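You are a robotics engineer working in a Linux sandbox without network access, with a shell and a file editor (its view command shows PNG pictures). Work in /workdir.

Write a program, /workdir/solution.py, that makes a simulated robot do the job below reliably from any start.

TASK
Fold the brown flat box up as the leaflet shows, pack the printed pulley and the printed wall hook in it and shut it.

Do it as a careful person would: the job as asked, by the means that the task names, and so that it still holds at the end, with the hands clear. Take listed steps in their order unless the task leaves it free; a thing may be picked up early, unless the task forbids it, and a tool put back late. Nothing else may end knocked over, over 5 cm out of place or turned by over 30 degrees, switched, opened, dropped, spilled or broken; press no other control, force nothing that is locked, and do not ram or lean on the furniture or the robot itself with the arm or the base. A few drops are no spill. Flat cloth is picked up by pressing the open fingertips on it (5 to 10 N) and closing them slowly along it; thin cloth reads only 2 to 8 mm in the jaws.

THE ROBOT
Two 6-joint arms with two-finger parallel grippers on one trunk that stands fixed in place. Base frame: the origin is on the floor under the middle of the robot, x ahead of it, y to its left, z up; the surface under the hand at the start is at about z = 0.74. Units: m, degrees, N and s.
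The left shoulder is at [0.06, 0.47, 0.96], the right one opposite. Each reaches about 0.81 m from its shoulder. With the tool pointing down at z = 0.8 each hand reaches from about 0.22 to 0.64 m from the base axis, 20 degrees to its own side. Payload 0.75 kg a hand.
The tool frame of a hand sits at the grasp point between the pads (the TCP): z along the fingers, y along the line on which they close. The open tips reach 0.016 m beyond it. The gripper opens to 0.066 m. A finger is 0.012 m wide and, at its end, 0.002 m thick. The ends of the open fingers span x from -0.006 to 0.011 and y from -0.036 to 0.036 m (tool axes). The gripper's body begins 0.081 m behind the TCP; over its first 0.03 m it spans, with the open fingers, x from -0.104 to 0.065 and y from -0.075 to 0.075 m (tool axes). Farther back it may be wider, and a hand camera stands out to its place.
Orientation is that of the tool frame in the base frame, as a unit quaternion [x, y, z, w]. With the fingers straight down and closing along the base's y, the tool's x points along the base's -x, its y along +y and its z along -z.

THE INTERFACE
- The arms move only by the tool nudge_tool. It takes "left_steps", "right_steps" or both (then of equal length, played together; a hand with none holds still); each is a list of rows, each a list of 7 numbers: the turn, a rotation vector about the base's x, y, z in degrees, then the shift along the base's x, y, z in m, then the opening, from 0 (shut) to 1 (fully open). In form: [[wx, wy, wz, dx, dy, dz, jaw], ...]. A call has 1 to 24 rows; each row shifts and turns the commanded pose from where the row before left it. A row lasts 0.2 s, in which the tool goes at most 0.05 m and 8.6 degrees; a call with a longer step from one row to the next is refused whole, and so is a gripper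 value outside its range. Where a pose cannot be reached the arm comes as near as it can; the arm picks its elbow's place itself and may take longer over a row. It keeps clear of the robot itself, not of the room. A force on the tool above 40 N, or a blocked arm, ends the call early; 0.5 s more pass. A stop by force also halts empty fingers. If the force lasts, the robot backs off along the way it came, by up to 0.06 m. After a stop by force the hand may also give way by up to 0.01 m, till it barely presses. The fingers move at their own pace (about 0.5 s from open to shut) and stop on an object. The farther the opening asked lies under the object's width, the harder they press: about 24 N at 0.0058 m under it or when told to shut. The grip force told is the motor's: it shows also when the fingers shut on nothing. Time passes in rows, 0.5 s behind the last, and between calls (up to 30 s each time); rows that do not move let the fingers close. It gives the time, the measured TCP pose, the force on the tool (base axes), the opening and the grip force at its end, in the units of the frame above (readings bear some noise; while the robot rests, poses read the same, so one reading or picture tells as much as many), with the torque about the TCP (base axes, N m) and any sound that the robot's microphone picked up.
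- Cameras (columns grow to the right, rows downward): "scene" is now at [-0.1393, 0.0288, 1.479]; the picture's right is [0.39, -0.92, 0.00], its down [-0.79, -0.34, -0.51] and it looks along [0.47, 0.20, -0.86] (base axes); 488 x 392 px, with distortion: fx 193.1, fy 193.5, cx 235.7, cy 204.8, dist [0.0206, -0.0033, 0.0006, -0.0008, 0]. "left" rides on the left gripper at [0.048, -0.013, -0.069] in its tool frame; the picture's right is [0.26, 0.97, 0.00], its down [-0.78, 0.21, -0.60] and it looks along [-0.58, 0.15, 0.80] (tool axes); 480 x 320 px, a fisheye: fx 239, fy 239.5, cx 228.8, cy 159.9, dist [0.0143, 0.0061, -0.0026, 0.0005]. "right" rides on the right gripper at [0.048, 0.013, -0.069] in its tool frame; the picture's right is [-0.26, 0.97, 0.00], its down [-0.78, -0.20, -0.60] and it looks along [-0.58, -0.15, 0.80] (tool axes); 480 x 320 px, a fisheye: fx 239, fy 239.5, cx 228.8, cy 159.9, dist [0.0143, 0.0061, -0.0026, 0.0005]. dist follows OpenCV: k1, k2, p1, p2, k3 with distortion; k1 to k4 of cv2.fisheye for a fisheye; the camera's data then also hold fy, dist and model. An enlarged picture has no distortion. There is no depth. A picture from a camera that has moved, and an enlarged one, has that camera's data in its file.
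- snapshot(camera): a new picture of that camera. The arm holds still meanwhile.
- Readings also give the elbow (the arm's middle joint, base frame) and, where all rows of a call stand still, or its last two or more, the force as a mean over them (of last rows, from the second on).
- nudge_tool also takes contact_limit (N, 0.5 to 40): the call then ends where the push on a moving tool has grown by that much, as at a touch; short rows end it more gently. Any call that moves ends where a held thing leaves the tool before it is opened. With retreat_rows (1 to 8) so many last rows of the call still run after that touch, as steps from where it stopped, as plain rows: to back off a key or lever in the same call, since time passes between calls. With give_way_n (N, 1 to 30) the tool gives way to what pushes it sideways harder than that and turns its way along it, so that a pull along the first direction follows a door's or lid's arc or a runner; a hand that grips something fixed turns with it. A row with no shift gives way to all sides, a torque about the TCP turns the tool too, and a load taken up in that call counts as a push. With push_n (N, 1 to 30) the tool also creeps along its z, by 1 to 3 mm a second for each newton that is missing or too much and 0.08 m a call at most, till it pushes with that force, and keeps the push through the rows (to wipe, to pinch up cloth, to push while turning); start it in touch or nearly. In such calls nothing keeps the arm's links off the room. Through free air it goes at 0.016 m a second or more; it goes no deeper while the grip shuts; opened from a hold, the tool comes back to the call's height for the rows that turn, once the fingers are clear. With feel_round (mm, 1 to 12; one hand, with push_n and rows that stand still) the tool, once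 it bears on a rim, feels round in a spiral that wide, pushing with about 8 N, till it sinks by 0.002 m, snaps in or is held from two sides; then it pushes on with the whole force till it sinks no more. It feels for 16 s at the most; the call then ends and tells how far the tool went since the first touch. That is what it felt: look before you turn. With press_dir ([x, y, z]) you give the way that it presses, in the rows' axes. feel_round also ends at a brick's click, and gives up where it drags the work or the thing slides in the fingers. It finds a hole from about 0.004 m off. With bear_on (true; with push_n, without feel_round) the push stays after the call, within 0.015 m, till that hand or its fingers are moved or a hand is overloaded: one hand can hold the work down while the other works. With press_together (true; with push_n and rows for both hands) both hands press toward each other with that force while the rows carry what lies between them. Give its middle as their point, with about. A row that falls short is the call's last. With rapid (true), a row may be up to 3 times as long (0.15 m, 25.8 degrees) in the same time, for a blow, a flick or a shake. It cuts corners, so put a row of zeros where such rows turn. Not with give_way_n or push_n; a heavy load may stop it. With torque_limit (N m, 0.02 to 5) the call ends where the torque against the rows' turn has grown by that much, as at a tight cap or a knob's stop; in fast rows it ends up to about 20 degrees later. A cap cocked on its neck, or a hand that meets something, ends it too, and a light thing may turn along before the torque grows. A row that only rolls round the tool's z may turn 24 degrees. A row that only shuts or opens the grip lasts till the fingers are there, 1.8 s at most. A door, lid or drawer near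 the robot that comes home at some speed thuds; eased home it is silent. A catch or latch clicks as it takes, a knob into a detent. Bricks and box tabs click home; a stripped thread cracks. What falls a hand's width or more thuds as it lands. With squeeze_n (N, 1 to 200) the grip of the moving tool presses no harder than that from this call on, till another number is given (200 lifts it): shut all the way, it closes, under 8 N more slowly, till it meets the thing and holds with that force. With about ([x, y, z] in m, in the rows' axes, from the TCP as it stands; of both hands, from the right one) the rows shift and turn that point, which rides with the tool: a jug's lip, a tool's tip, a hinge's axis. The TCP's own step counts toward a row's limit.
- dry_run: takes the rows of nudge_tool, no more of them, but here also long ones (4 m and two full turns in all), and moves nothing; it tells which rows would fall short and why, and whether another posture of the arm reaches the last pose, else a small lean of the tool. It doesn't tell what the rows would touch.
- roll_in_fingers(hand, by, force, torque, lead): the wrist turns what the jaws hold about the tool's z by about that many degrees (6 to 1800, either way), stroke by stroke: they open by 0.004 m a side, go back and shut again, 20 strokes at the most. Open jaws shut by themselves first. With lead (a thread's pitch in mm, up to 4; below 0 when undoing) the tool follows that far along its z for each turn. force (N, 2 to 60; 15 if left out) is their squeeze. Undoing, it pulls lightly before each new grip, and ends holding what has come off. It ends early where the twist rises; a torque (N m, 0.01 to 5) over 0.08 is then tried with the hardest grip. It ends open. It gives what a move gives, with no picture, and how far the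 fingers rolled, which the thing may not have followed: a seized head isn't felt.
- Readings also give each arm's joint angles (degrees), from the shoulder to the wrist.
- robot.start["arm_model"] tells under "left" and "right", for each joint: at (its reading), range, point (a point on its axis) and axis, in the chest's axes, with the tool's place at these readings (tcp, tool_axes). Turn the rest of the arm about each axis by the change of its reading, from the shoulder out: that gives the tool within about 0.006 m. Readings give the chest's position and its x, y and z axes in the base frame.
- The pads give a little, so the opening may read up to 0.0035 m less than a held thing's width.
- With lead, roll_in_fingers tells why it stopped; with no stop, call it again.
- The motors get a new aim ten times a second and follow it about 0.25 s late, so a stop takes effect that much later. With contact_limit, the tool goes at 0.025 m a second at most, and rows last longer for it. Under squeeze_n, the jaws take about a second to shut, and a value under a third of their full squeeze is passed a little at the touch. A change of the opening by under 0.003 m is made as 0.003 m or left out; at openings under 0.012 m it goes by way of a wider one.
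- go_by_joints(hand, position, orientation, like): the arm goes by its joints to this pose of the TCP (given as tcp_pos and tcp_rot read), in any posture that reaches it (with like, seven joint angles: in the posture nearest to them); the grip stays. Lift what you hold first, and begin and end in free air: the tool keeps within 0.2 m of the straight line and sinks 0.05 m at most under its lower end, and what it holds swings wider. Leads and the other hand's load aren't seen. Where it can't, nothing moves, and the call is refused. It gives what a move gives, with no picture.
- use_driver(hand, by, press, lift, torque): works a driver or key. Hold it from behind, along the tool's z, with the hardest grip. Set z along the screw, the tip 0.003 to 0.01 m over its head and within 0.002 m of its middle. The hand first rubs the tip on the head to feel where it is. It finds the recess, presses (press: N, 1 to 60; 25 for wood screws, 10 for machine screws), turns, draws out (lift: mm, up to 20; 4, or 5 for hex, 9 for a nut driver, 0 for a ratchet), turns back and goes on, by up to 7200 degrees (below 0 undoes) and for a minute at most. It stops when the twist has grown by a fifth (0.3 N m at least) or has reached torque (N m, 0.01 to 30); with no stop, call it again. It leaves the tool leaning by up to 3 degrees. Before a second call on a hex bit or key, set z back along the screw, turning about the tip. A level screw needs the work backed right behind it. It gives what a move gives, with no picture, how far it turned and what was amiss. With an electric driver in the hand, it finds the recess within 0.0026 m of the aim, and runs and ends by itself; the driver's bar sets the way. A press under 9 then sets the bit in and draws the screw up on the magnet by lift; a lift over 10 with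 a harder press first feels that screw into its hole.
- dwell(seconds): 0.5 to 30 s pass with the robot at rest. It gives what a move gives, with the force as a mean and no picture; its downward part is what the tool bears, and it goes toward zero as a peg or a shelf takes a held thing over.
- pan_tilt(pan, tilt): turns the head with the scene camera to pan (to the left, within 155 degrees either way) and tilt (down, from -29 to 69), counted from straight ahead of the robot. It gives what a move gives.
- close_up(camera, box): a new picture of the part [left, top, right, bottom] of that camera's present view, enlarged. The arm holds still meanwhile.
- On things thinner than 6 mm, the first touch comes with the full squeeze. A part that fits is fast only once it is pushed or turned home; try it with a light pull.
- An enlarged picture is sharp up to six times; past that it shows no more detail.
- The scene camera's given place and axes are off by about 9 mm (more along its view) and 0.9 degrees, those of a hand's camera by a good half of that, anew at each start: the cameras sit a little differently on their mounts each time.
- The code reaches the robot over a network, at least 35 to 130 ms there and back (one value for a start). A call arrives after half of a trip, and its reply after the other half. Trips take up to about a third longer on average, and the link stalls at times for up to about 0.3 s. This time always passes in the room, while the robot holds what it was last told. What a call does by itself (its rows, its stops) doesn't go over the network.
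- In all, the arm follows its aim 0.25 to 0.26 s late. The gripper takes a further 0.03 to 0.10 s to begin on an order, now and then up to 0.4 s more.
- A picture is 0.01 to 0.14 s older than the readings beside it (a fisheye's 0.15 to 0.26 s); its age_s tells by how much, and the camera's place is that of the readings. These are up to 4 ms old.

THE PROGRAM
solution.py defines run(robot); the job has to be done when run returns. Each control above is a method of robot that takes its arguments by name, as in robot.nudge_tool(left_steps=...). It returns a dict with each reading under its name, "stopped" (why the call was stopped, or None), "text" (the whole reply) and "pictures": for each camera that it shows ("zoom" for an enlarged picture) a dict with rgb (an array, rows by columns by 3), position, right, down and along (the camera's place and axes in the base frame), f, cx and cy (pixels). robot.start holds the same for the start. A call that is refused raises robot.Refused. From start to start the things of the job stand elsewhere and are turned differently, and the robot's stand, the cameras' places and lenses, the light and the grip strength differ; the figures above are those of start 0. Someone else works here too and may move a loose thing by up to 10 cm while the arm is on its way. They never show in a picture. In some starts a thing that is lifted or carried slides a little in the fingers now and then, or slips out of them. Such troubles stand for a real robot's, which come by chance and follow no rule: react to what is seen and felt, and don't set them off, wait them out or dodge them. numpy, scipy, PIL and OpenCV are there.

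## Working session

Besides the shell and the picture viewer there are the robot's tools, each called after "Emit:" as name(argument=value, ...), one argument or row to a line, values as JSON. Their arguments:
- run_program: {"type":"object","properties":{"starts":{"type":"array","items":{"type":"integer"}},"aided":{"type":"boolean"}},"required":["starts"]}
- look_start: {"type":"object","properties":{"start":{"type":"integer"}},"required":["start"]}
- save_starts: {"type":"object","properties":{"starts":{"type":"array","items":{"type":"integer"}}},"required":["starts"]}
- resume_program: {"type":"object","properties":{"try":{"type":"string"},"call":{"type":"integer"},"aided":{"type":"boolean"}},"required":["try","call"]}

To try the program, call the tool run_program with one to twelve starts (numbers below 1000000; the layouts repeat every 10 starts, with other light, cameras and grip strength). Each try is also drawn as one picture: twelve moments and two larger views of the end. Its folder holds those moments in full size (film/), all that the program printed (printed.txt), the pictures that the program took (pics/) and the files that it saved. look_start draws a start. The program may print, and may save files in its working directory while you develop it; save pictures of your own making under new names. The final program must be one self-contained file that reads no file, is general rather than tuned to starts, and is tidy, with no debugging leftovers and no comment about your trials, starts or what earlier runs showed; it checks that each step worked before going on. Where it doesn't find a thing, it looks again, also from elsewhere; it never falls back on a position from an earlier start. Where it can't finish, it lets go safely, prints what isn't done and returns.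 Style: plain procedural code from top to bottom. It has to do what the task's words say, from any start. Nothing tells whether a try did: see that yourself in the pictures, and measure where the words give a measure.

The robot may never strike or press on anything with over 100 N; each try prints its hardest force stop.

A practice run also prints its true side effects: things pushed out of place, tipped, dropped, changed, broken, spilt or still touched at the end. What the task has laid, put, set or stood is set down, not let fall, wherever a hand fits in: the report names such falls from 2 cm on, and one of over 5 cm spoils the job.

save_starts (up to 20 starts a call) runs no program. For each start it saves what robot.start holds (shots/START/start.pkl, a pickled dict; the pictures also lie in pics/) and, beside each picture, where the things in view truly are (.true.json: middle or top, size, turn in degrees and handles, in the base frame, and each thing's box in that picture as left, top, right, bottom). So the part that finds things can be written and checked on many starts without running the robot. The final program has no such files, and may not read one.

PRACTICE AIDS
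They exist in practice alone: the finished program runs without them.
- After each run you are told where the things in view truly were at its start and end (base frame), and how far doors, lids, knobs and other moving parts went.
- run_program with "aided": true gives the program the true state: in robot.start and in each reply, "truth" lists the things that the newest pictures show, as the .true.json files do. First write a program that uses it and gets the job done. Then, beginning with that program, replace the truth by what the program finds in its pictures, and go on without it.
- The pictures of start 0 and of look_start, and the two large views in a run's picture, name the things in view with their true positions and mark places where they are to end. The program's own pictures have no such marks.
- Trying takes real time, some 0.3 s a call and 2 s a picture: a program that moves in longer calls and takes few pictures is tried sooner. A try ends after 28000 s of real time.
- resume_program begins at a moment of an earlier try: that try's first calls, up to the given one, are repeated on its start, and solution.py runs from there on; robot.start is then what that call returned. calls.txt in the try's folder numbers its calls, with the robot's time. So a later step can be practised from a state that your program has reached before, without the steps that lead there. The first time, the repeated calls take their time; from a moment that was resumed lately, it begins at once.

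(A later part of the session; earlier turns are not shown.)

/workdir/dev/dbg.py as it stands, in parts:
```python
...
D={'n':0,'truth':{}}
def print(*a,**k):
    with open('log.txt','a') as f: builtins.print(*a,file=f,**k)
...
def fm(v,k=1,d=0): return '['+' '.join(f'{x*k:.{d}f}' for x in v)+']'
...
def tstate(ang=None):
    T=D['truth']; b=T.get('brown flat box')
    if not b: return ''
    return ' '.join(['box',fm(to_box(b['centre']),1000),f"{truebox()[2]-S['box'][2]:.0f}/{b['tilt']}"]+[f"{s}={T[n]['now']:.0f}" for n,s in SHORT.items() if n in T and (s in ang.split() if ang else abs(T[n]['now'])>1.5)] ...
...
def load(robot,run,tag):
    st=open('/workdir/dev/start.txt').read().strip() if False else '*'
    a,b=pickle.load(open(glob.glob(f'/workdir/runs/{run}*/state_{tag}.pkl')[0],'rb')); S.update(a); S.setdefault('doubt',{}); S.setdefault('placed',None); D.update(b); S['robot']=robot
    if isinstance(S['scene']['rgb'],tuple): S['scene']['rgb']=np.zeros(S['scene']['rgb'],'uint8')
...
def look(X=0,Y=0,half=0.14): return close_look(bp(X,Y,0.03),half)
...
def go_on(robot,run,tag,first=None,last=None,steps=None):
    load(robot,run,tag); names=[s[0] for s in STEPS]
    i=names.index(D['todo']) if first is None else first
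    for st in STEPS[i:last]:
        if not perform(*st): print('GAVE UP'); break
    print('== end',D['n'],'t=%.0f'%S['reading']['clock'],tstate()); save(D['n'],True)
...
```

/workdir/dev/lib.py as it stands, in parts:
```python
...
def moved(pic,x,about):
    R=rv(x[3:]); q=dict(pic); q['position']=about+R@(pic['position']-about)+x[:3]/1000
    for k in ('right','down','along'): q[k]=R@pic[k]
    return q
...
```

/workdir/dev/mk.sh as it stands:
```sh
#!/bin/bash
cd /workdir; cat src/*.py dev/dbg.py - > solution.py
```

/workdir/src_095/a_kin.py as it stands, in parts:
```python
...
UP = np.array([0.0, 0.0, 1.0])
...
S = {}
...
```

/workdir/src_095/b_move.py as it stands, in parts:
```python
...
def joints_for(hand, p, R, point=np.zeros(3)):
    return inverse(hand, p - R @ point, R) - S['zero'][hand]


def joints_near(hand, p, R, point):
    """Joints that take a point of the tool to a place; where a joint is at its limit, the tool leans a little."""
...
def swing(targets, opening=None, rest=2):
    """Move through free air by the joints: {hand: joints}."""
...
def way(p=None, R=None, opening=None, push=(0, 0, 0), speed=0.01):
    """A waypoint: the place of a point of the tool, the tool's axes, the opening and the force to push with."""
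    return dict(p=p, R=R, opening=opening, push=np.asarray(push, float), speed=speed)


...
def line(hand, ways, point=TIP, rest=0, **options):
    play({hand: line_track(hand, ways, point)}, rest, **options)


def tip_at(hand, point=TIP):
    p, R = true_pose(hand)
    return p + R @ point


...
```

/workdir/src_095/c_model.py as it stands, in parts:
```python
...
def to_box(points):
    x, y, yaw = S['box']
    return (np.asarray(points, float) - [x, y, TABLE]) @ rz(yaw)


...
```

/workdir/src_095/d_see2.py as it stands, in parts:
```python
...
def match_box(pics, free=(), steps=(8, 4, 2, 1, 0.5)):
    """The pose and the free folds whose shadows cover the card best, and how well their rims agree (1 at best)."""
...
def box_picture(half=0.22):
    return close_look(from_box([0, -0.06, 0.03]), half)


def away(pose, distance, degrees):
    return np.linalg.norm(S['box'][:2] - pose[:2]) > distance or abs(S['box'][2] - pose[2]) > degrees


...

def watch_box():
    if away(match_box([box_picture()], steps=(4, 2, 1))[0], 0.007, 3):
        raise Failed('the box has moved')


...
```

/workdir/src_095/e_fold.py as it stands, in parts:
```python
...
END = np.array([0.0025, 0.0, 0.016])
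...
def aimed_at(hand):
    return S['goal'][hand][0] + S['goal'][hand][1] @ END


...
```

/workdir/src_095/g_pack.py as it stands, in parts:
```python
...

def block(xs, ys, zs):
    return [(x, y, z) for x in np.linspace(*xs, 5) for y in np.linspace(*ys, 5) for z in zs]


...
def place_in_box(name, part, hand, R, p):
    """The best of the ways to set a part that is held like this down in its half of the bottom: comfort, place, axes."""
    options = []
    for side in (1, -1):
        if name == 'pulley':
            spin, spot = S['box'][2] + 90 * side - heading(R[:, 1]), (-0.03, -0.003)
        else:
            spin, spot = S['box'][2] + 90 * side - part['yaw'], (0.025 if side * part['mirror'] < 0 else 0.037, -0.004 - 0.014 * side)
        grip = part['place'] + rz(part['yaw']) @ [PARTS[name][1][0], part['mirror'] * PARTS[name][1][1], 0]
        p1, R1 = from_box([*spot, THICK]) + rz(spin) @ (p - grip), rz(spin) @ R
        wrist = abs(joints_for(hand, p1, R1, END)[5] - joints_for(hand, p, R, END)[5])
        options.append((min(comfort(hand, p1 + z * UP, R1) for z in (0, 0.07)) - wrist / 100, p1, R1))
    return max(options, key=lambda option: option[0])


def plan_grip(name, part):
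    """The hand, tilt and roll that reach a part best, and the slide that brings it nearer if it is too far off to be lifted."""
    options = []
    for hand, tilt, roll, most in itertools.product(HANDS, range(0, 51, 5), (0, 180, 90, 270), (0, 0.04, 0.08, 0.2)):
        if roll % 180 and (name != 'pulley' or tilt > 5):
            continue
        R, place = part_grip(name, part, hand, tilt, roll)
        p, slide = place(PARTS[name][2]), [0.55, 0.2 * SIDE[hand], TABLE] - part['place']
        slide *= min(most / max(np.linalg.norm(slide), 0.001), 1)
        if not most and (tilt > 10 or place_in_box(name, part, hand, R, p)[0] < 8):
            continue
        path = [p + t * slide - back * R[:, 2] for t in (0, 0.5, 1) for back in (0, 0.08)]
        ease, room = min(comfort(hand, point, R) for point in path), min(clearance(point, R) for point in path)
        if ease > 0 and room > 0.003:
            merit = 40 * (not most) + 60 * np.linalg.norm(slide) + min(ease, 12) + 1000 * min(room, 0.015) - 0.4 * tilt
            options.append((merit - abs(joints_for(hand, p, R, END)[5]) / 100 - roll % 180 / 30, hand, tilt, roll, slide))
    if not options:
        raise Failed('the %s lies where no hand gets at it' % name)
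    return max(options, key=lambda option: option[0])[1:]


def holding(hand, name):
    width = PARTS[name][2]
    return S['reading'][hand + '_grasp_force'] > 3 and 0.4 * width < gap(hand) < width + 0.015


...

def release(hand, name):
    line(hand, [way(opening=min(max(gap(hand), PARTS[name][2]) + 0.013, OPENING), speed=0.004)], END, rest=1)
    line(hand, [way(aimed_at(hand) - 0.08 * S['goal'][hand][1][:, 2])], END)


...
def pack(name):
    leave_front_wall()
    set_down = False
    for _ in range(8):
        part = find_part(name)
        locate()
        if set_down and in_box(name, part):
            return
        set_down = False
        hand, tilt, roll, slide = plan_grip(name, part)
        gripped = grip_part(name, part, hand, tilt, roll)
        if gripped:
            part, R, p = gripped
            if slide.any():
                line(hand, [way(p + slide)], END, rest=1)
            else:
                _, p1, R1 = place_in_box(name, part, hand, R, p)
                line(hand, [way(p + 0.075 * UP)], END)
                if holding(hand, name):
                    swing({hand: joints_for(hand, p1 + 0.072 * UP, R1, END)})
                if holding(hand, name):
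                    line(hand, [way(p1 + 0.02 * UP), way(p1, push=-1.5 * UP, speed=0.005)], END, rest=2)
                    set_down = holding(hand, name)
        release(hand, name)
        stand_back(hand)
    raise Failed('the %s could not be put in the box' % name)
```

```bash
cd /workdir && dev/mk.sh <<'EOF'
def run(robot):
    load(robot,'097_start12347',455); p1,R1,_=S['goal']['right']; q1=joints_for('right',p1+0.072*UP,R1)
    load(robot,'097_start12347',453); q0=S['aim']['right'].copy()
    def rep(tag):
        look(0.05,-0.03,0.2); h=D['truth']['printed wall hook']
        print(tag,fm(to_box(tip_at('right',END)),1000),'hook',fm(to_box(h['centre']),1000),h['yaw'],h['tilt'],tstate('B L wF wN'))
    rep('start')
    for t in np.linspace(0,1,8)[1:]:
        swing({'right':q0+t*(q1-q0)},rest=0); rep('%.2f'%t)
EOF
```

```text
(no output)
```

Emit:
resume_program(
  try="097_start12347",
  call=453,
  aided=true,
)

```text
start 12347: the program ran to its end; ended at 876 s after 15 calls; force stops 0; side effects: order hook is still touched; picture: runs/098_start12347/film.png
truly, at the start (base frame, m): brown flat box middle [0.483, 0.05, 0.742], turned 164.0 degrees; printed pulley middle [0.655, 0.1, 0.749], turned 90.0 degrees; brown flat box inside top [0.483, 0.049, 0.743], turned 164.0 degrees; printed wall hook middle [0.639, -0.081, 0.749], turned -109.0 degrees; brown flat box right front ear middle [0.41, 0.178, 0.741], turned to 0.0 degrees (shut 90.0, open 0.0); brown flat box right side middle [0.382, 0.079, 0.742], turned to 0.0 degrees (shut 90.0, open 0.0); brown flat box front wall middle [0.511, 0.147, 0.741], turned to 0.0 degrees (shut 90.0, open 0.0); brown flat box wall top middle [0.519, 0.173, 0.741], turned to 0.0 degrees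 (shut 90.0, open 0.0); pin cap middle [0.375, 0.345, 0.746], turned 90.0 degrees; brown flat box inner wall middle [0.526, 0.199, 0.741], turned to 0.0 degrees (shut 90.0, open 0.0); gear crank middle [0.445, 0.372, 0.754], turned -90.0 degrees; brown flat box right back ear middle [0.354, -0.017, 0.742], turned to 0.0 degrees (shut 90.0, open 0.0); folded teal t-shirt middle [0.392, -0.515, 0.771], turned -89.0 degrees; pin cap middle [0.375, 0.4, 0.746], turned 90.0 degrees; folded teal t-shirt middle [0.395, -0.51, 0.75], turned -91.0 degrees; brown flat box back wall middle [0.456, -0.047, 0.741], turned to -0.0 degrees (shut 90.0, open 0.0)
truly, at the end (base frame, m): brown flat box middle [0.333, 0.031, 0.742], turned 159.0 degrees; printed pulley middle [0.304, 0.038, 0.752], turned 99.0 degrees; brown flat box inside top [0.333, 0.029, 0.743], turned 159.0 degrees; printed wall hook middle [0.42, -0.015, 0.816], turned -105.0 degrees; brown flat box left side middle [0.41, 0.002, 0.766], turned to 89.3 degrees (shut 90.0, open 0.0); brown flat box left front ear middle [0.408, 0.081, 0.766], turned to 89.6 degrees (shut 90.0, open 0.0); brown flat box left back ear middle [0.359, -0.057, 0.766], turned to 89.7 degrees (shut 90.0, open 0.0); brown flat box wall top middle [0.359, 0.1, 0.79], turned to 89.4 degrees (shut 90.0, open 0.0); brown flat box inner wall middle [0.358, 0.096, 0.766], turned to 89.8 degrees (shut 90.0, open 0.0); brown flat box front wall middle [0.36, 0.103, 0.766], turned to 89.4 degrees (shut 90.0, open 0.0); brown flat box back wall middle [0.3, -0.059, 0.757], turned to 39.3 degrees (shut 90.0, open 0.0); brown flat box left lid wing middle [0.35, -0.147, 0.833], turned to 88.5 degrees (shut 90.0, open 0.0); brown flat box right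 front ear middle [0.31, 0.118, 0.766], turned to 89.6 degrees (shut 90.0, open 0.0); brown flat box right back ear middle [0.256, -0.019, 0.766], turned to 89.7 degrees (shut 90.0, open 0.0); brown flat box right side middle [0.257, 0.059, 0.766], turned to 89.3 degrees (shut 90.0, open 0.0); brown flat box lid middle [0.274, -0.128, 0.817], turned to -0.4 degrees (shut 90.0, open 0.0)
truly, parts that move: brown flat box right front ear turns from 90 (shut) to 0 (open) degrees: 0 at the start, -2.9 to 125.6 on the way, 89.6 at the end; brown flat box right side turns from 90 (shut) to 0 (open) degrees: 0 at the start, 0 to 135.5 on the way, 89.3 at the end; brown flat box front wall turns from 90 (shut) to 0 (open) degrees: 0 at the start, -0.2 to 95.6 on the way, 89.4 at the end; brown flat box wall top turns from 90 (shut) to 0 (open) degrees: 0 at the start, -0.2 to 97.5 on the way, 89.4 at the end; brown flat box inner wall turns from 90 (shut) to 0 (open) degrees: 0 at the start, 0 to 106.7 on the way, 89.8 at the end; brown flat box right back ear turns from 90 (shut) to 0 (open) degrees: 0 at the start, -2.3 to 151.3 on the way, 89.7 at the end; brown flat box back wall turns from 90 (shut) to 0 (open) degrees: -0 at the start, -1.1 to 90.5 on the way, 39.3 at the end; brown flat box lid flap turns from 90 (shut) to 0 (open) degrees: 0 at the start, -22.4 to 96.6 on the way, 56.1 at the end
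```

```bash
cd /workdir && cat dev/g.sh; d=$(ls -d runs/* | tail -1); cat $d/log.txt; dev/g.sh 400
```

```text
#!/bin/bash
cd /workdir; d=$(ls -d runs/* | tail -1); echo $d; grep -v "match" $d/log.txt | sed 's/ run:0//' | cut -c1-${1:-170}
start [260 -101 75] hook [275 -112 83] -95.0 9 box [-4 1 1] 0/0 B=40 L=-0 wN=96 wF=88
0.14 [229 -80 76] hook [244 -92 84] -98.0 8 box [-4 1 1] 0/0 B=40 L=-0 wN=96 wF=88
0.29 [198 -59 74] hook [215 -70 70] -96.0 29 box [-4 1 1] 0/0 B=40 L=-0 wN=96 wF=88
0.43 [165 -41 75] hook [180 -53 71] -97.0 29 box [-4 1 1] 0/0 B=40 L=-0 wN=96 wF=88
0.57 [132 -26 76] hook [147 -38 72] -99.0 30 box [-4 1 1] 0/0 B=40 L=-0 wN=96 wF=88
0.71 [97 -11 77] hook [111 -24 73] -101.0 30 box [-4 1 1] 0/0 B=40 L=-0 wN=96 wF=88
0.86 [62 2 80] hook [77 -12 76] -103.0 30 box [-21 5 1] 0/0 B=39 L=-0 wN=96 wF=88
1.00 [28 10 80] hook [41 -4 76] -105.0 30 box [-56 10 2] -2/0 B=39 L=-0 wN=96 wF=88
runs/098_start12347
start [260 -101 75] hook [275 -112 83] -95.0 9 box [-4 1 1] 0/0 B=40 L=-0 wN=96 wF=88
0.14 [229 -80 76] hook [244 -92 84] -98.0 8 box [-4 1 1] 0/0 B=40 L=-0 wN=96 wF=88
0.29 [198 -59 74] hook [215 -70 70] -96.0 29 box [-4 1 1] 0/0 B=40 L=-0 wN=96 wF=88
0.43 [165 -41 75] hook [180 -53 71] -97.0 29 box [-4 1 1] 0/0 B=40 L=-0 wN=96 wF=88
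0.57 [132 -26 76] hook [147 -38 72] -99.0 30 box [-4 1 1] 0/0 B=40 L=-0 wN=96 wF=88
0.71 [97 -11 77] hook [111 -24 73] -101.0 30 box [-4 1 1] 0/0 B=40 L=-0 wN=96 wF=88
0.86 [62 2 80] hook [77 -12 76] -103.0 30 box [-21 5 1] 0/0 B=39 L=-0 wN=96 wF=88
1.00 [28 10 80] hook [41 -4 76] -105.0 30 box [-56 10 2] -2/0 B=39 L=-0 wN=96 wF=88
```

```bash
cd /workdir && for r in 097_start3335 097_start7771 097_start999999 097_start41230; do echo "## $r"; grep -B4 -A12 "passed its limit at 40 N (the readings are from after the stop); the commanded pose is now the measured one'" runs/$r/log.txt | grep -v match | cut -c1-150; done; echo; grep -h " pry:1[0-9] " runs/097*/log.txt | cut -c1-110 | head -80
```

```text
## 097_start3335
214 located [0.432 0.071 -1.692] None box [-1 -3 2] 1/0 sN=80 sF=80 fN=71 fF=76 bN=88 bF=88 I=3 t=406
219 pry:12 l [-2 153 0] e [-2 2 -2] F [-2 -1 24] g65.6/0 box [-1 -3 2] 1/0
   ! 220 ['stopped in row 2 (left hand): the force on the tool passed its limit at 40 N (the readings are from after the stop); the commanded pose is 
Trying to fold the front wall up: a move ended early: stopped in row 2 (left hand): the force on the tool passed its limit at 40 N (the readings are f
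222 back_off:6 l [-1 154 2] e [0 -1 0] F [4 -2 -0] g66.0/0 box [0 -2 2] 1/0
223 back_off:7 l [1 157 56] e [-0 0 -1] F [-2 1 -8] g66.0/0 box [0 -2 2] 1/0
224 rise:2 l [3 158 110] e [2 1 -0] F [-2 1 -9] g66.0/0 box [0 -2 2] 1/0
226 located [0.433 0.072 -1.690] None box [-0 -3 2] 1/0 sN=80 sF=80 fN=71 fF=76 bN=88 bF=88 I=3 t=421
231 pry:12 l [0 152 0] e [0 1 -2] F [-4 1 23] g66.0/0 box [-0 -3 2] 1/0
232 pry:13 l [1 146 15] e [1 5 -1] F [-15 15 26] g53.4/8 box [-0 -1 1] 1/0 T=13 I=27
234 pry:16 l [1 147 50] e [1 0 -4] F [-4 3 -7] g60.2/0 box [1 -7 2] -0/0 T=0 I=11
235 rise:2 l [1 147 107] e [1 0 -3] F [-3 3 -8] g60.2/0 box [1 -7 2] -0/0
## 097_start7771
207 located [0.426 0.081 -1.514] None box [-8 5 1] 1/0 sN=80 sF=79 fN=75 fF=76 bN=89 bF=90 t=379
212 pry:12 l [-0 153 2] e [-0 2 -0] F [-6 4 28] g65.9/0 box [-8 5 1] 1/0
   ! 213 ['stopped in row 2 (left hand): the force on the tool passed its limit at 40 N (the readings are from after the stop); the commanded pose is 
Trying to fold the front wall up: a move ended early: stopped in row 2 (left hand): the force on the tool passed its limit at 40 N (the readings are f
215 back_off:6 l [0 155 3] e [0 1 0] F [1 -1 -0] g65.5/0 box [-7 6 2] 2/0
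216 back_off:7 l [4 159 58] e [1 3 -0] F [-2 1 -8] g65.5/0 box [-7 6 2] 2/0
217 rise:2 l [4 160 111] e [1 3 1] F [-1 -0 -8] g65.5/0 box [-7 6 2] 2/0
219 located [0.427 0.082 -1.443] None box [-8 5 2] 1/0 sN=80 sF=79 fN=75 fF=76 bN=89 bF=90 t=394
224 pry:12 l [-1 153 2] e [-1 2 -1] F [-4 0 28] g65.5/0 box [-8 5 2] 1/0
225 pry:13 l [1 147 16] e [1 6 1] F [-15 17 27] g52.6/8 box [-6 7 1] 1/0 T=15 I=21
227 pry:16 l [0 147 51] e [0 1 -3] F [-1 0 -7] g60.1/0 box [-6 -0 2] 0/0 T=0 I=7
228 rise:2 l [-0 148 109] e [-0 1 -1] F [-2 1 -7] g60.1/0 box [-6 -0 2] 0/0
## 097_start999999
255 located [0.427 0.078 -1.419] None box [-4 -1 2] -1/0 sN=78 sF=80 fN=74 fF=76 bN=89 bF=89 t=441
260 pry:12 l [0 152 1] e [0 1 -1] F [3 -2 25] g65.6/0 box [-4 -1 1] -1/0
   ! 261 ['stopped in row 2 (left hand): the force on the tool passed its limit at 40 N (the readings are from after the stop); the commanded pose is 
Trying to fold the front wall up: a move ended early: stopped in row 2 (left hand): the force on the tool passed its limit at 40 N (the readings are f
263 back_off:6 l [0 152 3] e [0 -1 0] F [1 -0 -1] g66.0/0 box [-4 1 2] -1/0
264 back_off:7 l [2 154 57] e [-1 -1 -0] F [-3 0 -8] g66.0/0 box [-4 1 2] -1/0
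265 rise:2 l [3 154 110] e [1 -2 -0] F [-2 -0 -8] g66.0/0 box [-4 1 2] -1/0
267 located [0.427 0.080 -1.297] None box [-4 -1 2] -1/0 sN=78 sF=80 fN=74 fF=76 bN=88 bF=89 t=456
272 pry:12 l [-1 152 1] e [-1 1 -1] F [0 -0 27] g65.6/0 box [-4 -1 2] -1/0
273 pry:13 l [-0 146 16] e [-0 5 0] F [-16 17 29] g54.1/11 box [-3 1 2] 0/0 T=14 I=23
275 pry:16 l [-1 148 50] e [-1 2 -4] F [-3 3 -8] g59.8/0 box [-3 -7 2] -1/0 T=1 I=9
276 rise:2 l [-0 147 107] e [-0 0 -3] F [-2 1 -8] g59.8/0 box [-3 -7 2] -1/0
## 097_start41230
82 located [0.451 -0.041 -13.002] None box [2 8 1] 1/0 sN=8 t=124
87 pry:12 r [-102 -54 1] e [-0 1 -2] F [2 12 26] g65.6/0 box [2 8 1] 1/0
   ! 88 ['stopped in row 9 (right hand): the force on the tool passed its limit at 40 N (the readings are from after the stop); the commanded pose is 
Trying to fold the near side up: a move ended early: stopped in row 9 (right hand): the force on the tool passed its limit at 40 N (the readings are f
89 back_off:6 r [-100 -51 14] e [-2 2 3] F [1 4 3] g65.2/0 box [10 10 1] 1/0 sN=10
90 back_off:7 r [-81 -50 62] e [0 -1 -2] F [-2 -1 -8] g66.0/0 box [11 10 1] 1/0
91 rise:2 r [-79 -50 107] e [2 -1 -3] F [-1 -2 -8] g66.0/0 box [11 10 1] 1/0
94 located [0.460 -0.041 -12.910] None box [2 8 1] 1/0 sN=10 t=141
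99 pry:12 r [-103 -57 1] e [-1 -2 -1] F [1 2 25] g65.5/0 box [2 8 1] 1/0
100 pry:13 r [-98 -57 15] e [-6 -2 -1] F [-14 -17 24] g52.6/3 box [-2 8 1] 1/0 sN=46
102 pry:16 r [-97 -57 51] e [0 -2 -3] F [5 5 -8] g60.3/0 box [7 10 1] 1/0 sN=23
103 rise:2 r [-98 -58 107] e [-0 -3 -3] F [-1 -2 -7] g60.3/0 box [7 10 1] 1/0

76 pry:12 r [-103 -55 2] e [-1 -0 -1] F [-1 -5 28] g66.0/0 box [-2 2 1] 0/0
77 pry:13 r [-94 -54 15] e [-2 1 -1] F [-11 -14 25] g47.3/0 box [-2 2 1] 0/0 sN=4
79 pry:16 r [-97 -56 50] e [1 -1 -4] F [-0 -2 -8] g59.8/0 box [3 3 1] 0/0
87 pry:12 r [-102 -56 2] e [0 -1 -1] F [-0 -3 25] g65.7/0 box [-2 1 1] 0/0
88 pry:13 r [-96 -55 16] e [-4 0 0] F [-13 -17 26] g52.5/6 box [-1 2 1] 0/0 sN=38
90 pry:16 r [-98 -55 50] e [-1 -0 -4] F [-1 -1 -7] g59.7/0 box [4 3 1] 0/0 sN=18
132 pry:12 r [101 -56 2] e [-1 -1 -0] F [-4 -5 28] g64.6/0 box [-2 1 2] 0/0
133 pry:13 r [97 -57 17] e [5 -2 1] F [12 14 10] g53.2/7 box [-1 2 1] -1/0 sF=36
135 pry:16 r [97 -55 52] e [-0 -0 -2] F [-2 -2 -8] g59.8/0 box [-5 2 1] 0/0 sF=16
223 pry:12 l [-0 153 2] e [-0 2 -0] F [-0 1 27] g65.5/0 box [-3 1 1] 1/0
224 pry:13 l [1 147 17] e [1 6 1] F [-15 19 27] g53.6/6 box [-2 4 1] 1/0 T=16 I=21
226 pry:16 l [-0 146 50] e [-0 -1 -4] F [-3 3 -8] g59.5/0 box [-1 -4 2] 1/0 T=2 I=7
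61 pry:12 r [-102 -54 2] e [-0 1 -0] F [3 7 29] g66.0/0 box [1 -3 1] 0/0
62 pry:13 r [-98 -53 17] e [-6 2 1] F [-14 -18 26] g52.0/4 box [-1 -3 1] 0/0 sN=36
64 pry:16 r [-99 -55 49] e [-1 -0 -5] F [0 1 -8] g59.8/0 box [3 -2 2] 0/0 sN=16
106 pry:12 r [103 -55 4] e [1 0 1] F [-9 -12 25] g66.0/0 box [2 -3 2] -0/0
107 pry:13 r [98 -56 17] e [5 -1 1] F [11 15 12] g53.0/6 box [2 -3 1] -1/0 sF=35
109 pry:16 r [98 -54 51] e [1 1 -3] F [-1 -4 -8] g60.2/0 box [-2 -2 1] -0/0 sF=16
197 pry:12 l [-1 151 -0] e [-1 0 -3] F [-1 1 25] g65.6/0 box [-0 -3 1] 0/0
198 pry:13 l [2 144 13] e [2 3 -3] F [-8 12 20] g47.9/0 box [1 -5 2] 0/0
200 pry:16 l [1 147 51] e [1 0 -3] F [-2 2 -8] g60.2/0 box [1 -13 2] 0/0
208 pry:12 l [-1 151 1] e [-1 0 -3] F [5 -5 22] g66.0/0 box [0 -3 2] 0/0
209 pry:13 l [-0 144 14] e [-0 3 -2] F [-14 14 23] g49.0/0 box [0 -1 1] 0/0 I=3
211 pry:16 l [0 147 50] e [0 1 -4] F [-4 3 -8] g60.2/0 box [1 -5 2] 0/0
219 pry:12 l [-2 153 0] e [-2 2 -2] F [-2 -1 24] g65.6/0 box [-1 -3 2] 1/0
231 pry:12 l [0 152 0] e [0 1 -2] F [-4 1 23] g66.0/0 box [-0 -3 2] 1/0
232 pry:13 l [1 146 15] e [1 5 -1] F [-15 15 26] g53.4/8 box [-0 -1 1] 1/0 T=13 I=27
234 pry:16 l [1 147 50] e [1 0 -4] F [-4 3 -7] g60.2/0 box [1 -7 2] -0/0 T=0 I=11
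76 pry:12 r [-103 -54 1] e [-1 1 -1] F [0 -1 23] g65.7/0 box [2 8 1] 1/0
77 pry:13 r [-97 -54 14] e [-5 1 -2] F [-13 -14 22] g48.0/0 box [1 8 1] 1/0 sN=8
79 pry:16 r [-98 -55 49] e [-0 -0 -5] F [-2 -2 -8] g60.2/0 box [3 8 1] 1/0
87 pry:12 r [-102 -54 1] e [-0 1 -2] F [2 12 26] g65.6/0 box [2 8 1] 1/0
99 pry:12 r [-103 -57 1] e [-1 -2 -1] F [1 2 25] g65.5/0 box [2 8 1] 1/0
100 pry:13 r [-98 -57 15] e [-6 -2 -1] F [-14 -17 24] g52.6/3 box [-2 8 1] 1/0 sN=46
102 pry:16 r [-97 -57 51] e [0 -2 -3] F [5 5 -8] g60.3/0 box [7 10 1] 1/0 sN=23
144 pry:12 r [101 -56 0] e [-1 -1 -2] F [2 2 24] g65.9/0 box [2 8 1] 1/0
145 pry:13 r [94 -57 14] e [2 -2 -1] F [10 14 12] g49.2/0 box [-0 7 1] 0/0 sF=4
147 pry:16 r [98 -55 50] e [0 -0 -4] F [0 0 -8] g60.0/0 box [-3 8 1] 0/0
155 pry:12 r [101 -55 1] e [-1 -0 -3] F [13 17 23] g65.6/0 box [0 7 1] 1/0
156 pry:13 r [95 -57 15] e [3 -2 -1] F [9 15 10] g52.2/4 box [-1 8 1] 1/0 sF=38
158 pry:16 r [98 -55 52] e [0 0 -2] F [1 3 -8] g59.6/0 box [-3 7 2] -0/0 sF=17
261 pry:12 l [-1 152 1] e [-1 1 -1] F [-3 2 24] g65.6/0 box [1 8 1] 0/0
262 pry:13 l [-0 146 16] e [-0 5 0] F [-15 17 29] g54.2/9 box [2 9 1] 1/0 T=15 I=22
264 pry:16 l [-1 147 51] e [-1 0 -4] F [-2 1 -7] g59.6/0 box [3 -0 2] 0/0 T=0 I=8
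76 pry:12 r [-102 -55 2] e [0 0 -1] F [4 7 28] g65.8/0 box [4 -1 1] 0/0
77 pry:13 r [-97 -53 15] e [-5 2 -0] F [-14 -16 25] g48.1/0 box [5 -1 1] 0/0
79 pry:16 r [-98 -56 50] e [-1 -1 -4] F [2 3 -7] g60.4/0 box [11 0 2] -1/0
87 pry:12 r [-102 -55 3] e [-0 -0 -1] F [-1 1 26] g65.8/0 box [3 -2 1] -1/0
88 pry:13 r [-97 -54 16] e [-5 1 -0] F [-15 -19 26] g47.9/0 box [6 -1 1] -1/0
90 pry:16 r [-98 -54 50] e [-0 1 -4] F [1 1 -8] g60.1/0 box [12 0 2] -1/0
98 pry:12 r [-102 -55 3] e [-0 -0 1] F [2 3 30] g65.5/0 box [4 -2 2] -0/0
99 pry:13 r [-102 -53 16] e [-10 2 0] F [-17 -20 27] g49.8/0 box [3 -0 1] -0/0
101 pry:16 r [-100 -55 50] e [-2 -0 -5] F [-2 -4 -8] g59.8/0 box [10 1 1] -0/0
109 pry:12 r [-102 -55 3] e [-0 -0 -1] F [0 3 25] g65.5/0 box [4 -2 1] -0/0
110 pry:13 r [-95 -55 16] e [-3 0 -0] F [-13 -19 25] g49.3/0 box [3 -1 1] -0/0 sN=8
112 pry:16 r [-99 -55 50] e [-2 -0 -4] F [-0 1 -7] g60.4/0 box [6 -0 1] -0/0
154 pry:12 r [102 -54 2] e [-0 1 -0] F [-11 -15 25] g65.5/0 box [4 -1 1] -1/0
155 pry:13 r [97 -56 16] e [5 -1 1] F [12 15 11] g52.4/4 box [4 -1 1] -1/0 sF=35
157 pry:16 r [98 -55 51] e [0 -0 -3] F [-1 -2 -7] g60.0/0 box [1 -1 1] -1/0 sF=15
260 pry:12 l [-0 152 1] e [-0 1 -2] F [8 -5 27] g65.5/0 box [3 -3 1] 0/0
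261 pry:13 l [-0 148 15] e [-0 7 -1] F [-15 17 28] g52.5/6 box [3 1 1] 0/0 T=15 I=21
263 pry:16 l [-0 147 50] e [-0 0 -4] F [-3 1 -7] g60.4/0 box [6 -6 2] -1/0 T=2 I=6
61 pry:12 r [-102 -57 2] e [-0 -2 -0] F [-7 -15 25] g65.4/0 box [-3 -4 1] -0/0
62 pry:13 r [-96 -54 16] e [-4 1 -0] F [-15 -15 25] g48.7/0 box [-1 -2 1] -0/0 sN=8
64 pry:16 r [-98 -55 50] e [-1 0 -4] F [2 2 -8] g60.1/0 box [3 -0 1] -0/0
72 pry:12 r [-102 -55 3] e [0 -0 -1] F [-2 -5 24] g65.9/0 box [-3 -4 1] 0/0
73 pry:13 r [-96 -54 17] e [-4 1 1] F [-15 -17 26] g53.0/6 box [-3 -4 1] -1/0 sN=44
75 pry:16 r [-99 -56 50] e [-1 -1 -4] F [-2 -2 -8] g60.4/0 box [3 -2 1] -1/0 sN=22
117 pry:12 r [102 -55 3] e [0 -0 0] F [1 2 27] g65.8/0 box [-3 -4 1] -0/0
118 pry:13 r [97 -57 16] e [5 -2 1] F [10 13 13] g51.7/5 box [-3 -4 1] -1/0 sF=34
120 pry:16 r [98 -56 49] e [0 -1 -5] F [-0 -1 -8] g60.2/0 box [-7 -4 1] -1/0 sF=15
223 pry:12 l [-1 152 1] e [-1 1 -2] F [9 -6 28] g65.8/0 box [-4 -3 1] -0/0
224 pry:13 l [0 146 16] e [0 5 0] F [-13 16 26] g54.2/9 box [-3 -2 1] -0/0 T=15 I=22
226 pry:16 l [0 147 51] e [0 0 -3] F [4 -5 -7] g60.5/0 box [-2 -10 2] -0/0 T=0 I=8
76 pry:12 r [-104 -56 1] e [-2 -1 -1] F [-1 -4 29] g66.0/0 box [3 -1 1] 0/0
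77 pry:13 r [-98 -54 15] e [-6 1 -1] F [-14 -17 26] g47.9/0 box [5 -1 1] 0/0
79 pry:16 r [-98 -56 48] e [-0 -1 -6] F [-2 -1 -8] g60.4/0 box [10 1 1] 0/0
87 pry:12 r [-103 -57 2] e [-1 -2 -1] F [2 5 27] g66.0/0 box [3 -1 1] 0/0
88 pry:13 r [-97 -55 15] e [-5 -0 -1] F [-14 -17 25] g47.9/0 box [6 -0 1] 0/0
90 pry:16 r [-98 -56 49] e [-0 -1 -5] F [-1 -2 -8] g60.1/0 box [11 2 1] 0/0
```

```bash
cd /workdir && awk '/== .*pack the pulley/{f=1} /== .*pack the wall hook/{f=0} f' runs/097_start450018/log.txt | grep -v match | cut -c1-150 | tail -26; echo; grep -h "Trying" runs/09[3-7]*/log.txt runs/096*/printed.txt | cut -c1-90 | sort | uniq -c | sort -rn; grep -h "found" runs/09[457]*/log.txt | awk '{print $3}' | sort | uniq -c
```

```text
426 release:1 l [147 220 9] e [1 -1 2] F [12 -3 -8] g62.8/0 box [3 0 1] 0/0
427 release:2 l [102 231 72] e [2 1 -0] F [16 -2 -8] g62.8/0 box [3 0 1] 0/0
428 rise:2 l [101 231 210] e [0 0 0] F [-1 -0 -8] g62.8/0 box [3 0 1] 0/0
431 found pulley [0.594 0.160] 0 1 0.95 ([0.598, 0.157, 0.749], 90.0, 0)
432 located [0.381 0.002 -19.800] None box [3 1 1] -0/0 sN=89 sF=89 fN=90 fF=90 bN=88 bF=89 F=89 T=89 I=90 B=41 wN=95 wF=92 P=57 t=832
432 plan left 10 0 [-0 0 0]
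434 grip_part:8 l [139 224 63] e [0 2 -0] F [-25 5 3] g65.8/0 box [3 1 1] -0/0
436 grip_part:17 l [148 223 4] e [1 2 -0] F [-25 4 4] g65.8/0 box [3 1 1] -0/0
437 grip_part:18 l [151 222 3] e [3 2 -1] F [8 -2 5] g46.9/31 box [3 1 1] -0/0
438 pack:17 l [146 222 74] e [-1 2 -5] F [-2 -0 -8] g47.5/0 box [3 1 1] -0/0
439 release:1 l [149 222 84] e [2 1 5] F [-12 2 -5] g63.1/0 box [3 1 1] -0/0
440 release:2 l [134 224 154] e [-0 1 -4] F [-4 1 -8] g63.1/0 box [3 1 1] -0/0
441 rise:2 l [134 225 208] e [-0 1 -2] F [-23 5 -6] g63.1/0 box [3 1 1] -0/0
444 found pulley [0.594 0.162] 0 1 0.95 ([0.598, 0.16, 0.749], 90.0, 0)
445 located [0.381 0.002 -19.800] None box [3 1 1] -0/0 sN=89 sF=89 fN=90 fF=90 bN=88 bF=89 F=89 T=89 I=90 B=41 wN=95 wF=92 P=57 t=853
445 plan left 10 0 [-0 0 0]
447 grip_part:8 l [138 226 63] e [1 1 -0] F [-25 4 2] g66.0/0 box [3 1 1] -0/0
449 grip_part:17 l [147 224 4] e [1 2 -0] F [-27 5 6] g66.0/0 box [3 1 1] -0/0
450 grip_part:18 l [148 224 4] e [2 1 0] F [-28 6 4] g47.1/32 box [3 1 1] -0/0
451 pack:17 l [145 225 73] e [-1 2 -6] F [-3 0 -8] g47.1/32 box [3 1 1] -0/0
453 pack:21 l [-30 -3 7] e [-1 0 -0] F [-2 3 10] g47.1/32 box [3 1 1] -0/0
454 release:1 l [-28 -4 9] e [1 -1 2] F [-2 2 -6] g63.1/0 box [4 -0 1] -0/0
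455 release:2 l [-42 -2 83] e [1 1 -3] F [9 -7 -6] g63.1/0 box [4 -0 1] -0/0
456 rise:2 l [-41 -5 210] e [2 -2 -0] F [-1 1 -8] g63.1/0 box [4 -0 1] -0/0
459 found pulley [0.355 0.010] 0 1 0.94 ([0.354, 0.009, 0.752], 100.0, 0)
460 located [0.381 0.002 -19.800] None box [4 -0 1] -0/0 sN=89 sF=89 fN=90 fF=90 bN=88 bF=89 F=89 T=89 I=90 B=41 wN=95 wF=92 P=57 t=880

      8 Trying to pack the wall hook: the box was not found.
      5 Trying to fold the front wall up: a move ended early: stopped in row 2 (left hand): the fo
      3 Trying to fold the far wing in: the box could not be moved into reach.
      2 Trying to shut the lid: the lid has sprung up.
      2 Trying to fold the near wing in: the near wing is not between the fingers.
      2 Trying to fold the near wing in: the box could not be moved into reach.
      1 Trying to shut the lid: a move ended early: stopped in row 7 (right hand): the force on th
      1 Trying to shut the lid: a move ended early: stopped in row 5 (right hand): the force on th
      1 Trying to lock the front wall: the inner wall jammed.
      1 Trying to fold the near side up: a move ended early: stopped in row 9 (right hand): the fo
      1 Trying to fold the near side up: a move ended early: stopped in row 4 (right hand): the fo
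      1 Trying to fold the near side up: a move ended early: stopped in row 3 (right hand): the fo
      1 Trying to fold the far side up: a move ended early: stopped in row 9 (right hand): the for
      8 pack
     59 pulley
     66 wall
```

```bash
cd /workdir && for d in runs/09[457]*; do echo "$(basename $d) $(grep -h ' found ' $d/log.txt | sed -E 's/.*found (wall )?([a-z])[a-z]+ .*\(\[([-0-9.]+), ([-0-9.]+), [0-9.]+\], ([-0-9.]+), ([0-9]+)\)/\2(\3,\4)/' | tr '\n' ' ' | cut -c1-230)"; done
```

```text
094_start11 
094_start13 p(0.556,0.155) p(0.349,0.005) h(0.621,-0.204) h(0.69,-0.222) h(0.613,-0.211) h(0.417,-0.022) 
094_start14 p(0.671,0.122) p(0.605,0.164) p(0.353,0.005) h(0.617,-0.157) h(0.587,-0.178) h(0.421,-0.025) 
094_start15 p(0.663,0.123) p(0.552,0.195) p(0.355,0.005) h(0.657,-0.12) h(0.598,-0.169) h(0.416,-0.024) 
094_start16 p(0.653,0.134) p(0.557,0.202) p(0.357,0.006) h(0.568,-0.217) h(0.406,-0.012) 
094_start17 p(0.657,0.099) p(0.6,0.154) p(0.344,0.016) h(0.639,-0.081) h(0.619,-0.113) h(0.598,-0.141) h(0.415,-0.017) 
095_start11 p(0.655,0.1) p(0.598,0.155) p(0.545,0.206) p(0.343,0.016) h(0.61,-0.205) h(0.413,-0.014) 
095_start13 p(0.558,0.157) p(0.347,0.006) h(0.621,-0.204) h(0.413,-0.023) 
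095_start20 p(0.636,0.155) p(0.567,0.198) p(0.353,0.013) h(0.628,-0.047) h(0.607,-0.079) h(0.559,-0.19) h(0.406,-0.007) 
095_start22 p(0.596,0.175) p(0.349,0.007) h(0.665,-0.156) h(0.589,-0.184) h(0.664,-0.206) h(0.586,-0.204) h(0.394,-0.013) 
095_start28 p(0.655,0.1) p(0.556,0.198) p(0.358,0.007) h(0.652,-0.205) h(0.574,-0.202) h(0.405,-0.015) 
095_start29 p(0.597,0.15) p(0.346,0.011) h(0.649,-0.184) h(0.574,-0.197) h(0.409,-0.019) 
097_start12347 p(0.656,0.1) p(0.598,0.154) p(0.348,0.013) h(0.639,-0.081) h(0.618,-0.112) h(0.643,-0.189) h(0.606,-0.193) h(0.417,-0.012) 
097_start3335 p(0.663,0.123) p(0.552,0.197) p(0.357,0.003) h(0.657,-0.12) h(0.631,-0.144) h(0.603,-0.167) h(0.419,-0.025) 
097_start41230 p(0.636,0.155) p(0.568,0.197) p(0.354,0.013) h(0.633,-0.048) h(0.612,-0.08) h(0.558,-0.188) h(0.403,-0.007) 
097_start450018 p(0.655,0.1) p(0.598,0.157) p(0.598,0.16) p(0.354,0.009) h(0.652,-0.205) h(0.575,-0.203) h(0.404,-0.011) 
097_start5553 p(0.557,0.157) p(0.346,0.005) h(0.621,-0.204) h(0.413,-0.023) 
097_start612344 p(0.671,0.122) p(0.605,0.167) p(0.356,0.008) h(0.617,-0.157) h(0.588,-0.178) h(0.421,-0.023) 
097_start7771 p(0.655,0.1) p(0.598,0.153) p(0.538,0.207) p(0.345,0.015) h(0.61,-0.205) h(0.411,-0.014) 
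097_start88806 p(0.653,0.134) p(0.555,0.201) p(0.356,0.009) h(0.567,-0.217) h(0.403,-0.011) 
097_start90212 p(0.615,0.249) p(0.345,0.005) h(0.665,-0.156) h(0.592,-0.182) h(0.396,-0.011) 
097_start999999 p(0.597,0.15) p(0.342,0.01) h(0.649,-0.184) h(0.574,-0.198) h(0.414,-0.018) 
```

```bash
cd /workdir && for r in 097_start450018 097_start88806; do awk '/== .*shut the lid/{f=1} f' runs/$r/log.txt | cut -c1-150 | grep -v "rise\|match"; echo; done
```

```text
== 492 shut the lid t=934 box [3 0 1] -0/0 sN=89 sF=89 fN=90 fF=90 bN=88 bF=89 F=89 T=89 I=90 B=41 wN=95 wF=92 P=57
493 located [0.383 0.002 -19.800] None box [3 0 1] -0/0 sN=89 sF=89 fN=90 fF=90 bN=88 bF=89 F=89 T=89 I=90 B=41 wN=95 wF=92 P=57 t=934
498 take_front_wall:4 l [0 73 20] e [0 -0 0] F [2 -2 5] g40.0/0 box [3 0 1] -0/0
499 pinch:2 l [1 73 20] e [1 -1 -0] F [6 -2 6] g8.4/32 box [3 0 1] -0/0 I=91
500 take_front_wall:6 l [1 73 19] e [1 -1 -1] F [3 -1 15] g8.4/32 box [3 0 1] -0/0
501 carry_box:7 l [1 71 19] e [1 -3 -1] F [-2 1 11] g8.4/32 box [-0 -4 2] -2/0
502 located [0.419 0.029 3.000] None box [1 -3 2] 0/0 sN=89 sF=89 fN=90 fF=90 bN=87 bF=89 F=90 T=90 I=91 B=40 wN=95 wF=92 P=57 t=945
503 leave_front_wall:2 l [-1 75 68] e [0 0 -2] F [-3 2 -8] g39.8/0 box [1 -2 1] 0/0
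510 lower_lid:10 l [-0 76 49] e [-0 1 -2] F [-2 -0 14] g65.8/0 box [1 -2 1] 0/0
514 lower_lid:14 r [1 -77 70] e [1 -2 -1] F [-13 -12 5] g59.5/0 box [1 -2 3] 0/1 bN=90 B=91 L=28
515 lower_lid:16 r [0 -59 49] e [0 -2 -4] F [-12 -11 6] g59.8/0 box [1 -2 1] 0/0 L=67
516 lower_lid:17 l [1 129 61] e [1 -1 1] F [10 -7 -10] g65.8/0 box [0 0 1] 0/0 P=54
520 tuck_flap:16 l [-0 50 95] e [-0 0 -3] F [15 -18 -2] g51.7/0 box [0 2 1] 0/0
521 tuck_flap:17 l [1 42 88] e [1 -2 3] F [12 -8 -2] g37.6/2 box [1 -1 1] 0/0 B=85 L=76 P=98
522 tuck_flap:18 l [1 48 66] e [1 -1 0] F [3 -1 6] g37.6/1 box [1 -2 1] 0/0 L=84 P=93
523 tuck_flap:19 l [-1 66 49] e [-1 -1 -2] F [-11 13 4] g59.5/0 box [2 26 1] 0/0 B=87 L=93 P=87
524 tuck_flap:20 l [-1 66 48] e [-1 -0 -3] F [-6 6 10] g59.5/0 box [1 27 1] 0/0
528 tuck_flap:23 l [0 65 68] e [0 1 -2] F [-1 2 -9] g60.0/0 box [1 28 1] 0/0
The box is folded, packed and shut.
== end 532 t=1025 box [1 28 1] 0/0 sN=89 sF=89 fN=90 fF=90 bN=90 bF=90 F=89 T=89 I=90 B=87 L=94 wN=94 wF=91 P=85

== 420 shut the lid t=870 box [2 1 1] 0/0 sN=89 sF=89 fN=90 fF=90 bN=90 bF=89 F=89 T=90 I=89 B=40 wN=95 wF=94 P=57
421 located [0.383 0.001 -21.200] None box [2 1 1] 0/0 sN=89 sF=89 fN=90 fF=90 bN=90 bF=89 F=89 T=90 I=89 B=40 wN=95 wF=94 P=57 t=870
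426 take_front_wall:4 l [1 72 22] e [1 -1 2] F [3 -2 6] g40.5/0 box [2 1 1] 0/0
427 pinch:2 l [-0 73 19] e [-0 -1 -1] F [-1 1 7] g8.4/34 box [0 1 1] 0/0 I=90
428 take_front_wall:6 l [-0 73 19] e [-0 -1 -1] F [7 -4 13] g8.4/33 box [0 1 1] 0/0
429 carry_box:7 l [-0 70 19] e [-0 -4 -1] F [8 -11 17] g8.4/33 box [-2 -4 1] -3/0
430 located [0.416 0.026 1.800] None box [2 -0 1] 0/0 sN=89 sF=89 fN=90 fF=90 bN=90 bF=89 F=90 T=90 I=90 B=40 wN=95 wF=94 P=57 t=882
431 leave_front_wall:2 l [0 77 67] e [0 0 -3] F [-1 0 -9] g40.0/0 box [2 4 1] 0/0 T=89
438 lower_lid:10 l [-1 75 49] e [-1 0 -2] F [-2 1 17] g65.9/0 box [2 4 1] 0/0
442 lower_lid:14 r [1 -77 69] e [1 -1 -1] F [-12 -14 5] g59.7/0 box [2 10 3] 0/1 I=89 B=91 L=17
443 lower_lid:16 r [1 -59 52] e [1 -1 -2] F [-12 -11 8] g60.2/0 box [2 10 1] 1/0 L=58
444 lower_lid:17 l [1 129 59] e [1 -1 -1] F [11 -6 -11] g65.9/0 box [1 11 1] 1/0
448 tuck_flap:16 l [-1 51 93] e [-1 1 -4] F [15 -17 -2] g51.8/1 box [1 8 1] 1/0 L=68 P=60
449 tuck_flap:17 l [-0 42 85] e [-0 -1 0] F [13 -7 -2] g37.8/2 box [2 -0 1] 0/0 B=86 L=77 P=98
450 tuck_flap:18 l [0 48 65] e [0 -0 -0] F [4 2 6] g37.5/2 box [2 -1 1] 0/0 L=85 P=94
451 tuck_flap:19 l [-0 68 47] e [-0 1 -4] F [-12 14 2] g60.2/1 box [1 -0 1] 0/0 B=88 L=94 P=86
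452 tuck_flap:20 l [-1 68 44] e [-1 2 -7] F [3 -3 8] g60.2/0 box [1 1 1] 0/0
456 tuck_flap:23 l [-1 64 67] e [-1 0 -3] F [1 -0 -9] g60.2/0 box [1 1 1] 0/0 P=85
The box is folded, packed and shut.
== end 460 t=964 box [1 1 1] 0/0 sN=90 sF=90 fN=90 fF=90 bN=90 bF=90 F=89 T=90 I=89 B=88 L=95 wN=94 wF=93 P=85
```

```bash
cd /workdir && python3 - <<'EOF'
import re
def sub(f,a,b):
    s=open(f).read(); assert s.count(a)==1,(f,a,s.count(a)); open(f,'w').write(s.replace(a,b))

# packing: carry higher, watch the box, put the part back rather than drop it
sub('src/g_pack.py','''def block(xs, ys, zs):''','''# A part is carried so high that it clears the walls even if it slides in the fingers and hangs down.
CARRY = 0.115


def block(xs, ys, zs):''')
sub('src/g_pack.py','for z in (0, 0.07))','for z in (0, CARRY))')
sub('src/g_pack.py','for back in (0, 0.08)]','for back in (0, 0.06, CARRY)]')
sub('src/g_pack.py','''def release(hand, name):''','''def lower_part(hand, name, p):
    if holding(hand, name):
        line(hand, [way(p + 0.025 * UP, speed=0.02), way(p, push=-1.5 * UP, speed=0.005)], END, rest=2)
    return holding(hand, name)


def carry_in(name, hand, part, R, p):
    """Set a gripped part down in the box, or back in its place if the box has moved. Tells whether it stayed in the fingers."""
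    _, p1, R1 = place_in_box(name, part, hand, R, p)
    line(hand, [way(p - CARRY * R[:, 2])], END)
    lifted = S['aim'][hand]
    if not holding(hand, name):
        return False
    swing({hand: joints_near(hand, p1 + CARRY * UP, R1, END)})
    try:
        watch_box(0.012, 5)
    except Failed:
        swing({hand: lifted})
        lower_part(hand, name, p)
        raise
    return lower_part(hand, name, p1)


def release(hand, name):''')
sub('src/g_pack.py','''        if gripped:
            part, R, p = gripped
            if slide.any():
                line(hand, [way(p + slide)], END, rest=1)
            else:
                _, p1, R1 = place_in_box(name, part, hand, R, p)
                line(hand, [way(p + 0.075 * UP)], END)
                if holding(hand, name):
                    swing({hand: joints_for(hand, p1 + 0.072 * UP, R1, END)})
                if holding(hand, name):
                    line(hand, [way(p1 + 0.02 * UP), way(p1, push=-1.5 * UP, speed=0.005)], END, rest=2)
                    set_down = holding(hand, name)
''','''        if gripped and slide.any():
            line(hand, [way(aimed_at(hand) + slide)], END, rest=1)
        elif gripped:
            set_down = carry_in(name, hand, *gripped)
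''')
sub('src/d_see2.py','''def watch_box():
    if away(match_box([box_picture()], steps=(4, 2, 1))[0], 0.007, 3):''','''def watch_box(distance=0.007, degrees=3):
    if away(match_box([box_picture()], steps=(4, 2, 1))[0], distance, degrees):''')
EOF
dev/mk.sh <<'EOF'
def run(robot):
    go_on(robot,'097_start12347',447,11)
EOF
grep -n "== .*wall hook\|^447" runs/097_start12347/log.txt | cut -c1-80; ls runs/097_start12347/state_447.pkl runs/097_start999999/state_462.pkl
```

```text
272:== 407 pack the wall hook t=802 box [-4 1 1] 0/0 sN=89 sF=89 fN=90 fF=90 bN=
306:447   match 1 [3.5 -2.5 -0.4] {'back': 40, 'lid': 0} 0.93
307:447 located [0.383 0.003 -19.400] None box [-4 1 1] 0/0 sN=89 sF=89 fN=90 fF
308:447 plan right 10 0 [-0 -0 0]
runs/097_start12347/state_447.pkl
runs/097_start999999/state_462.pkl
```

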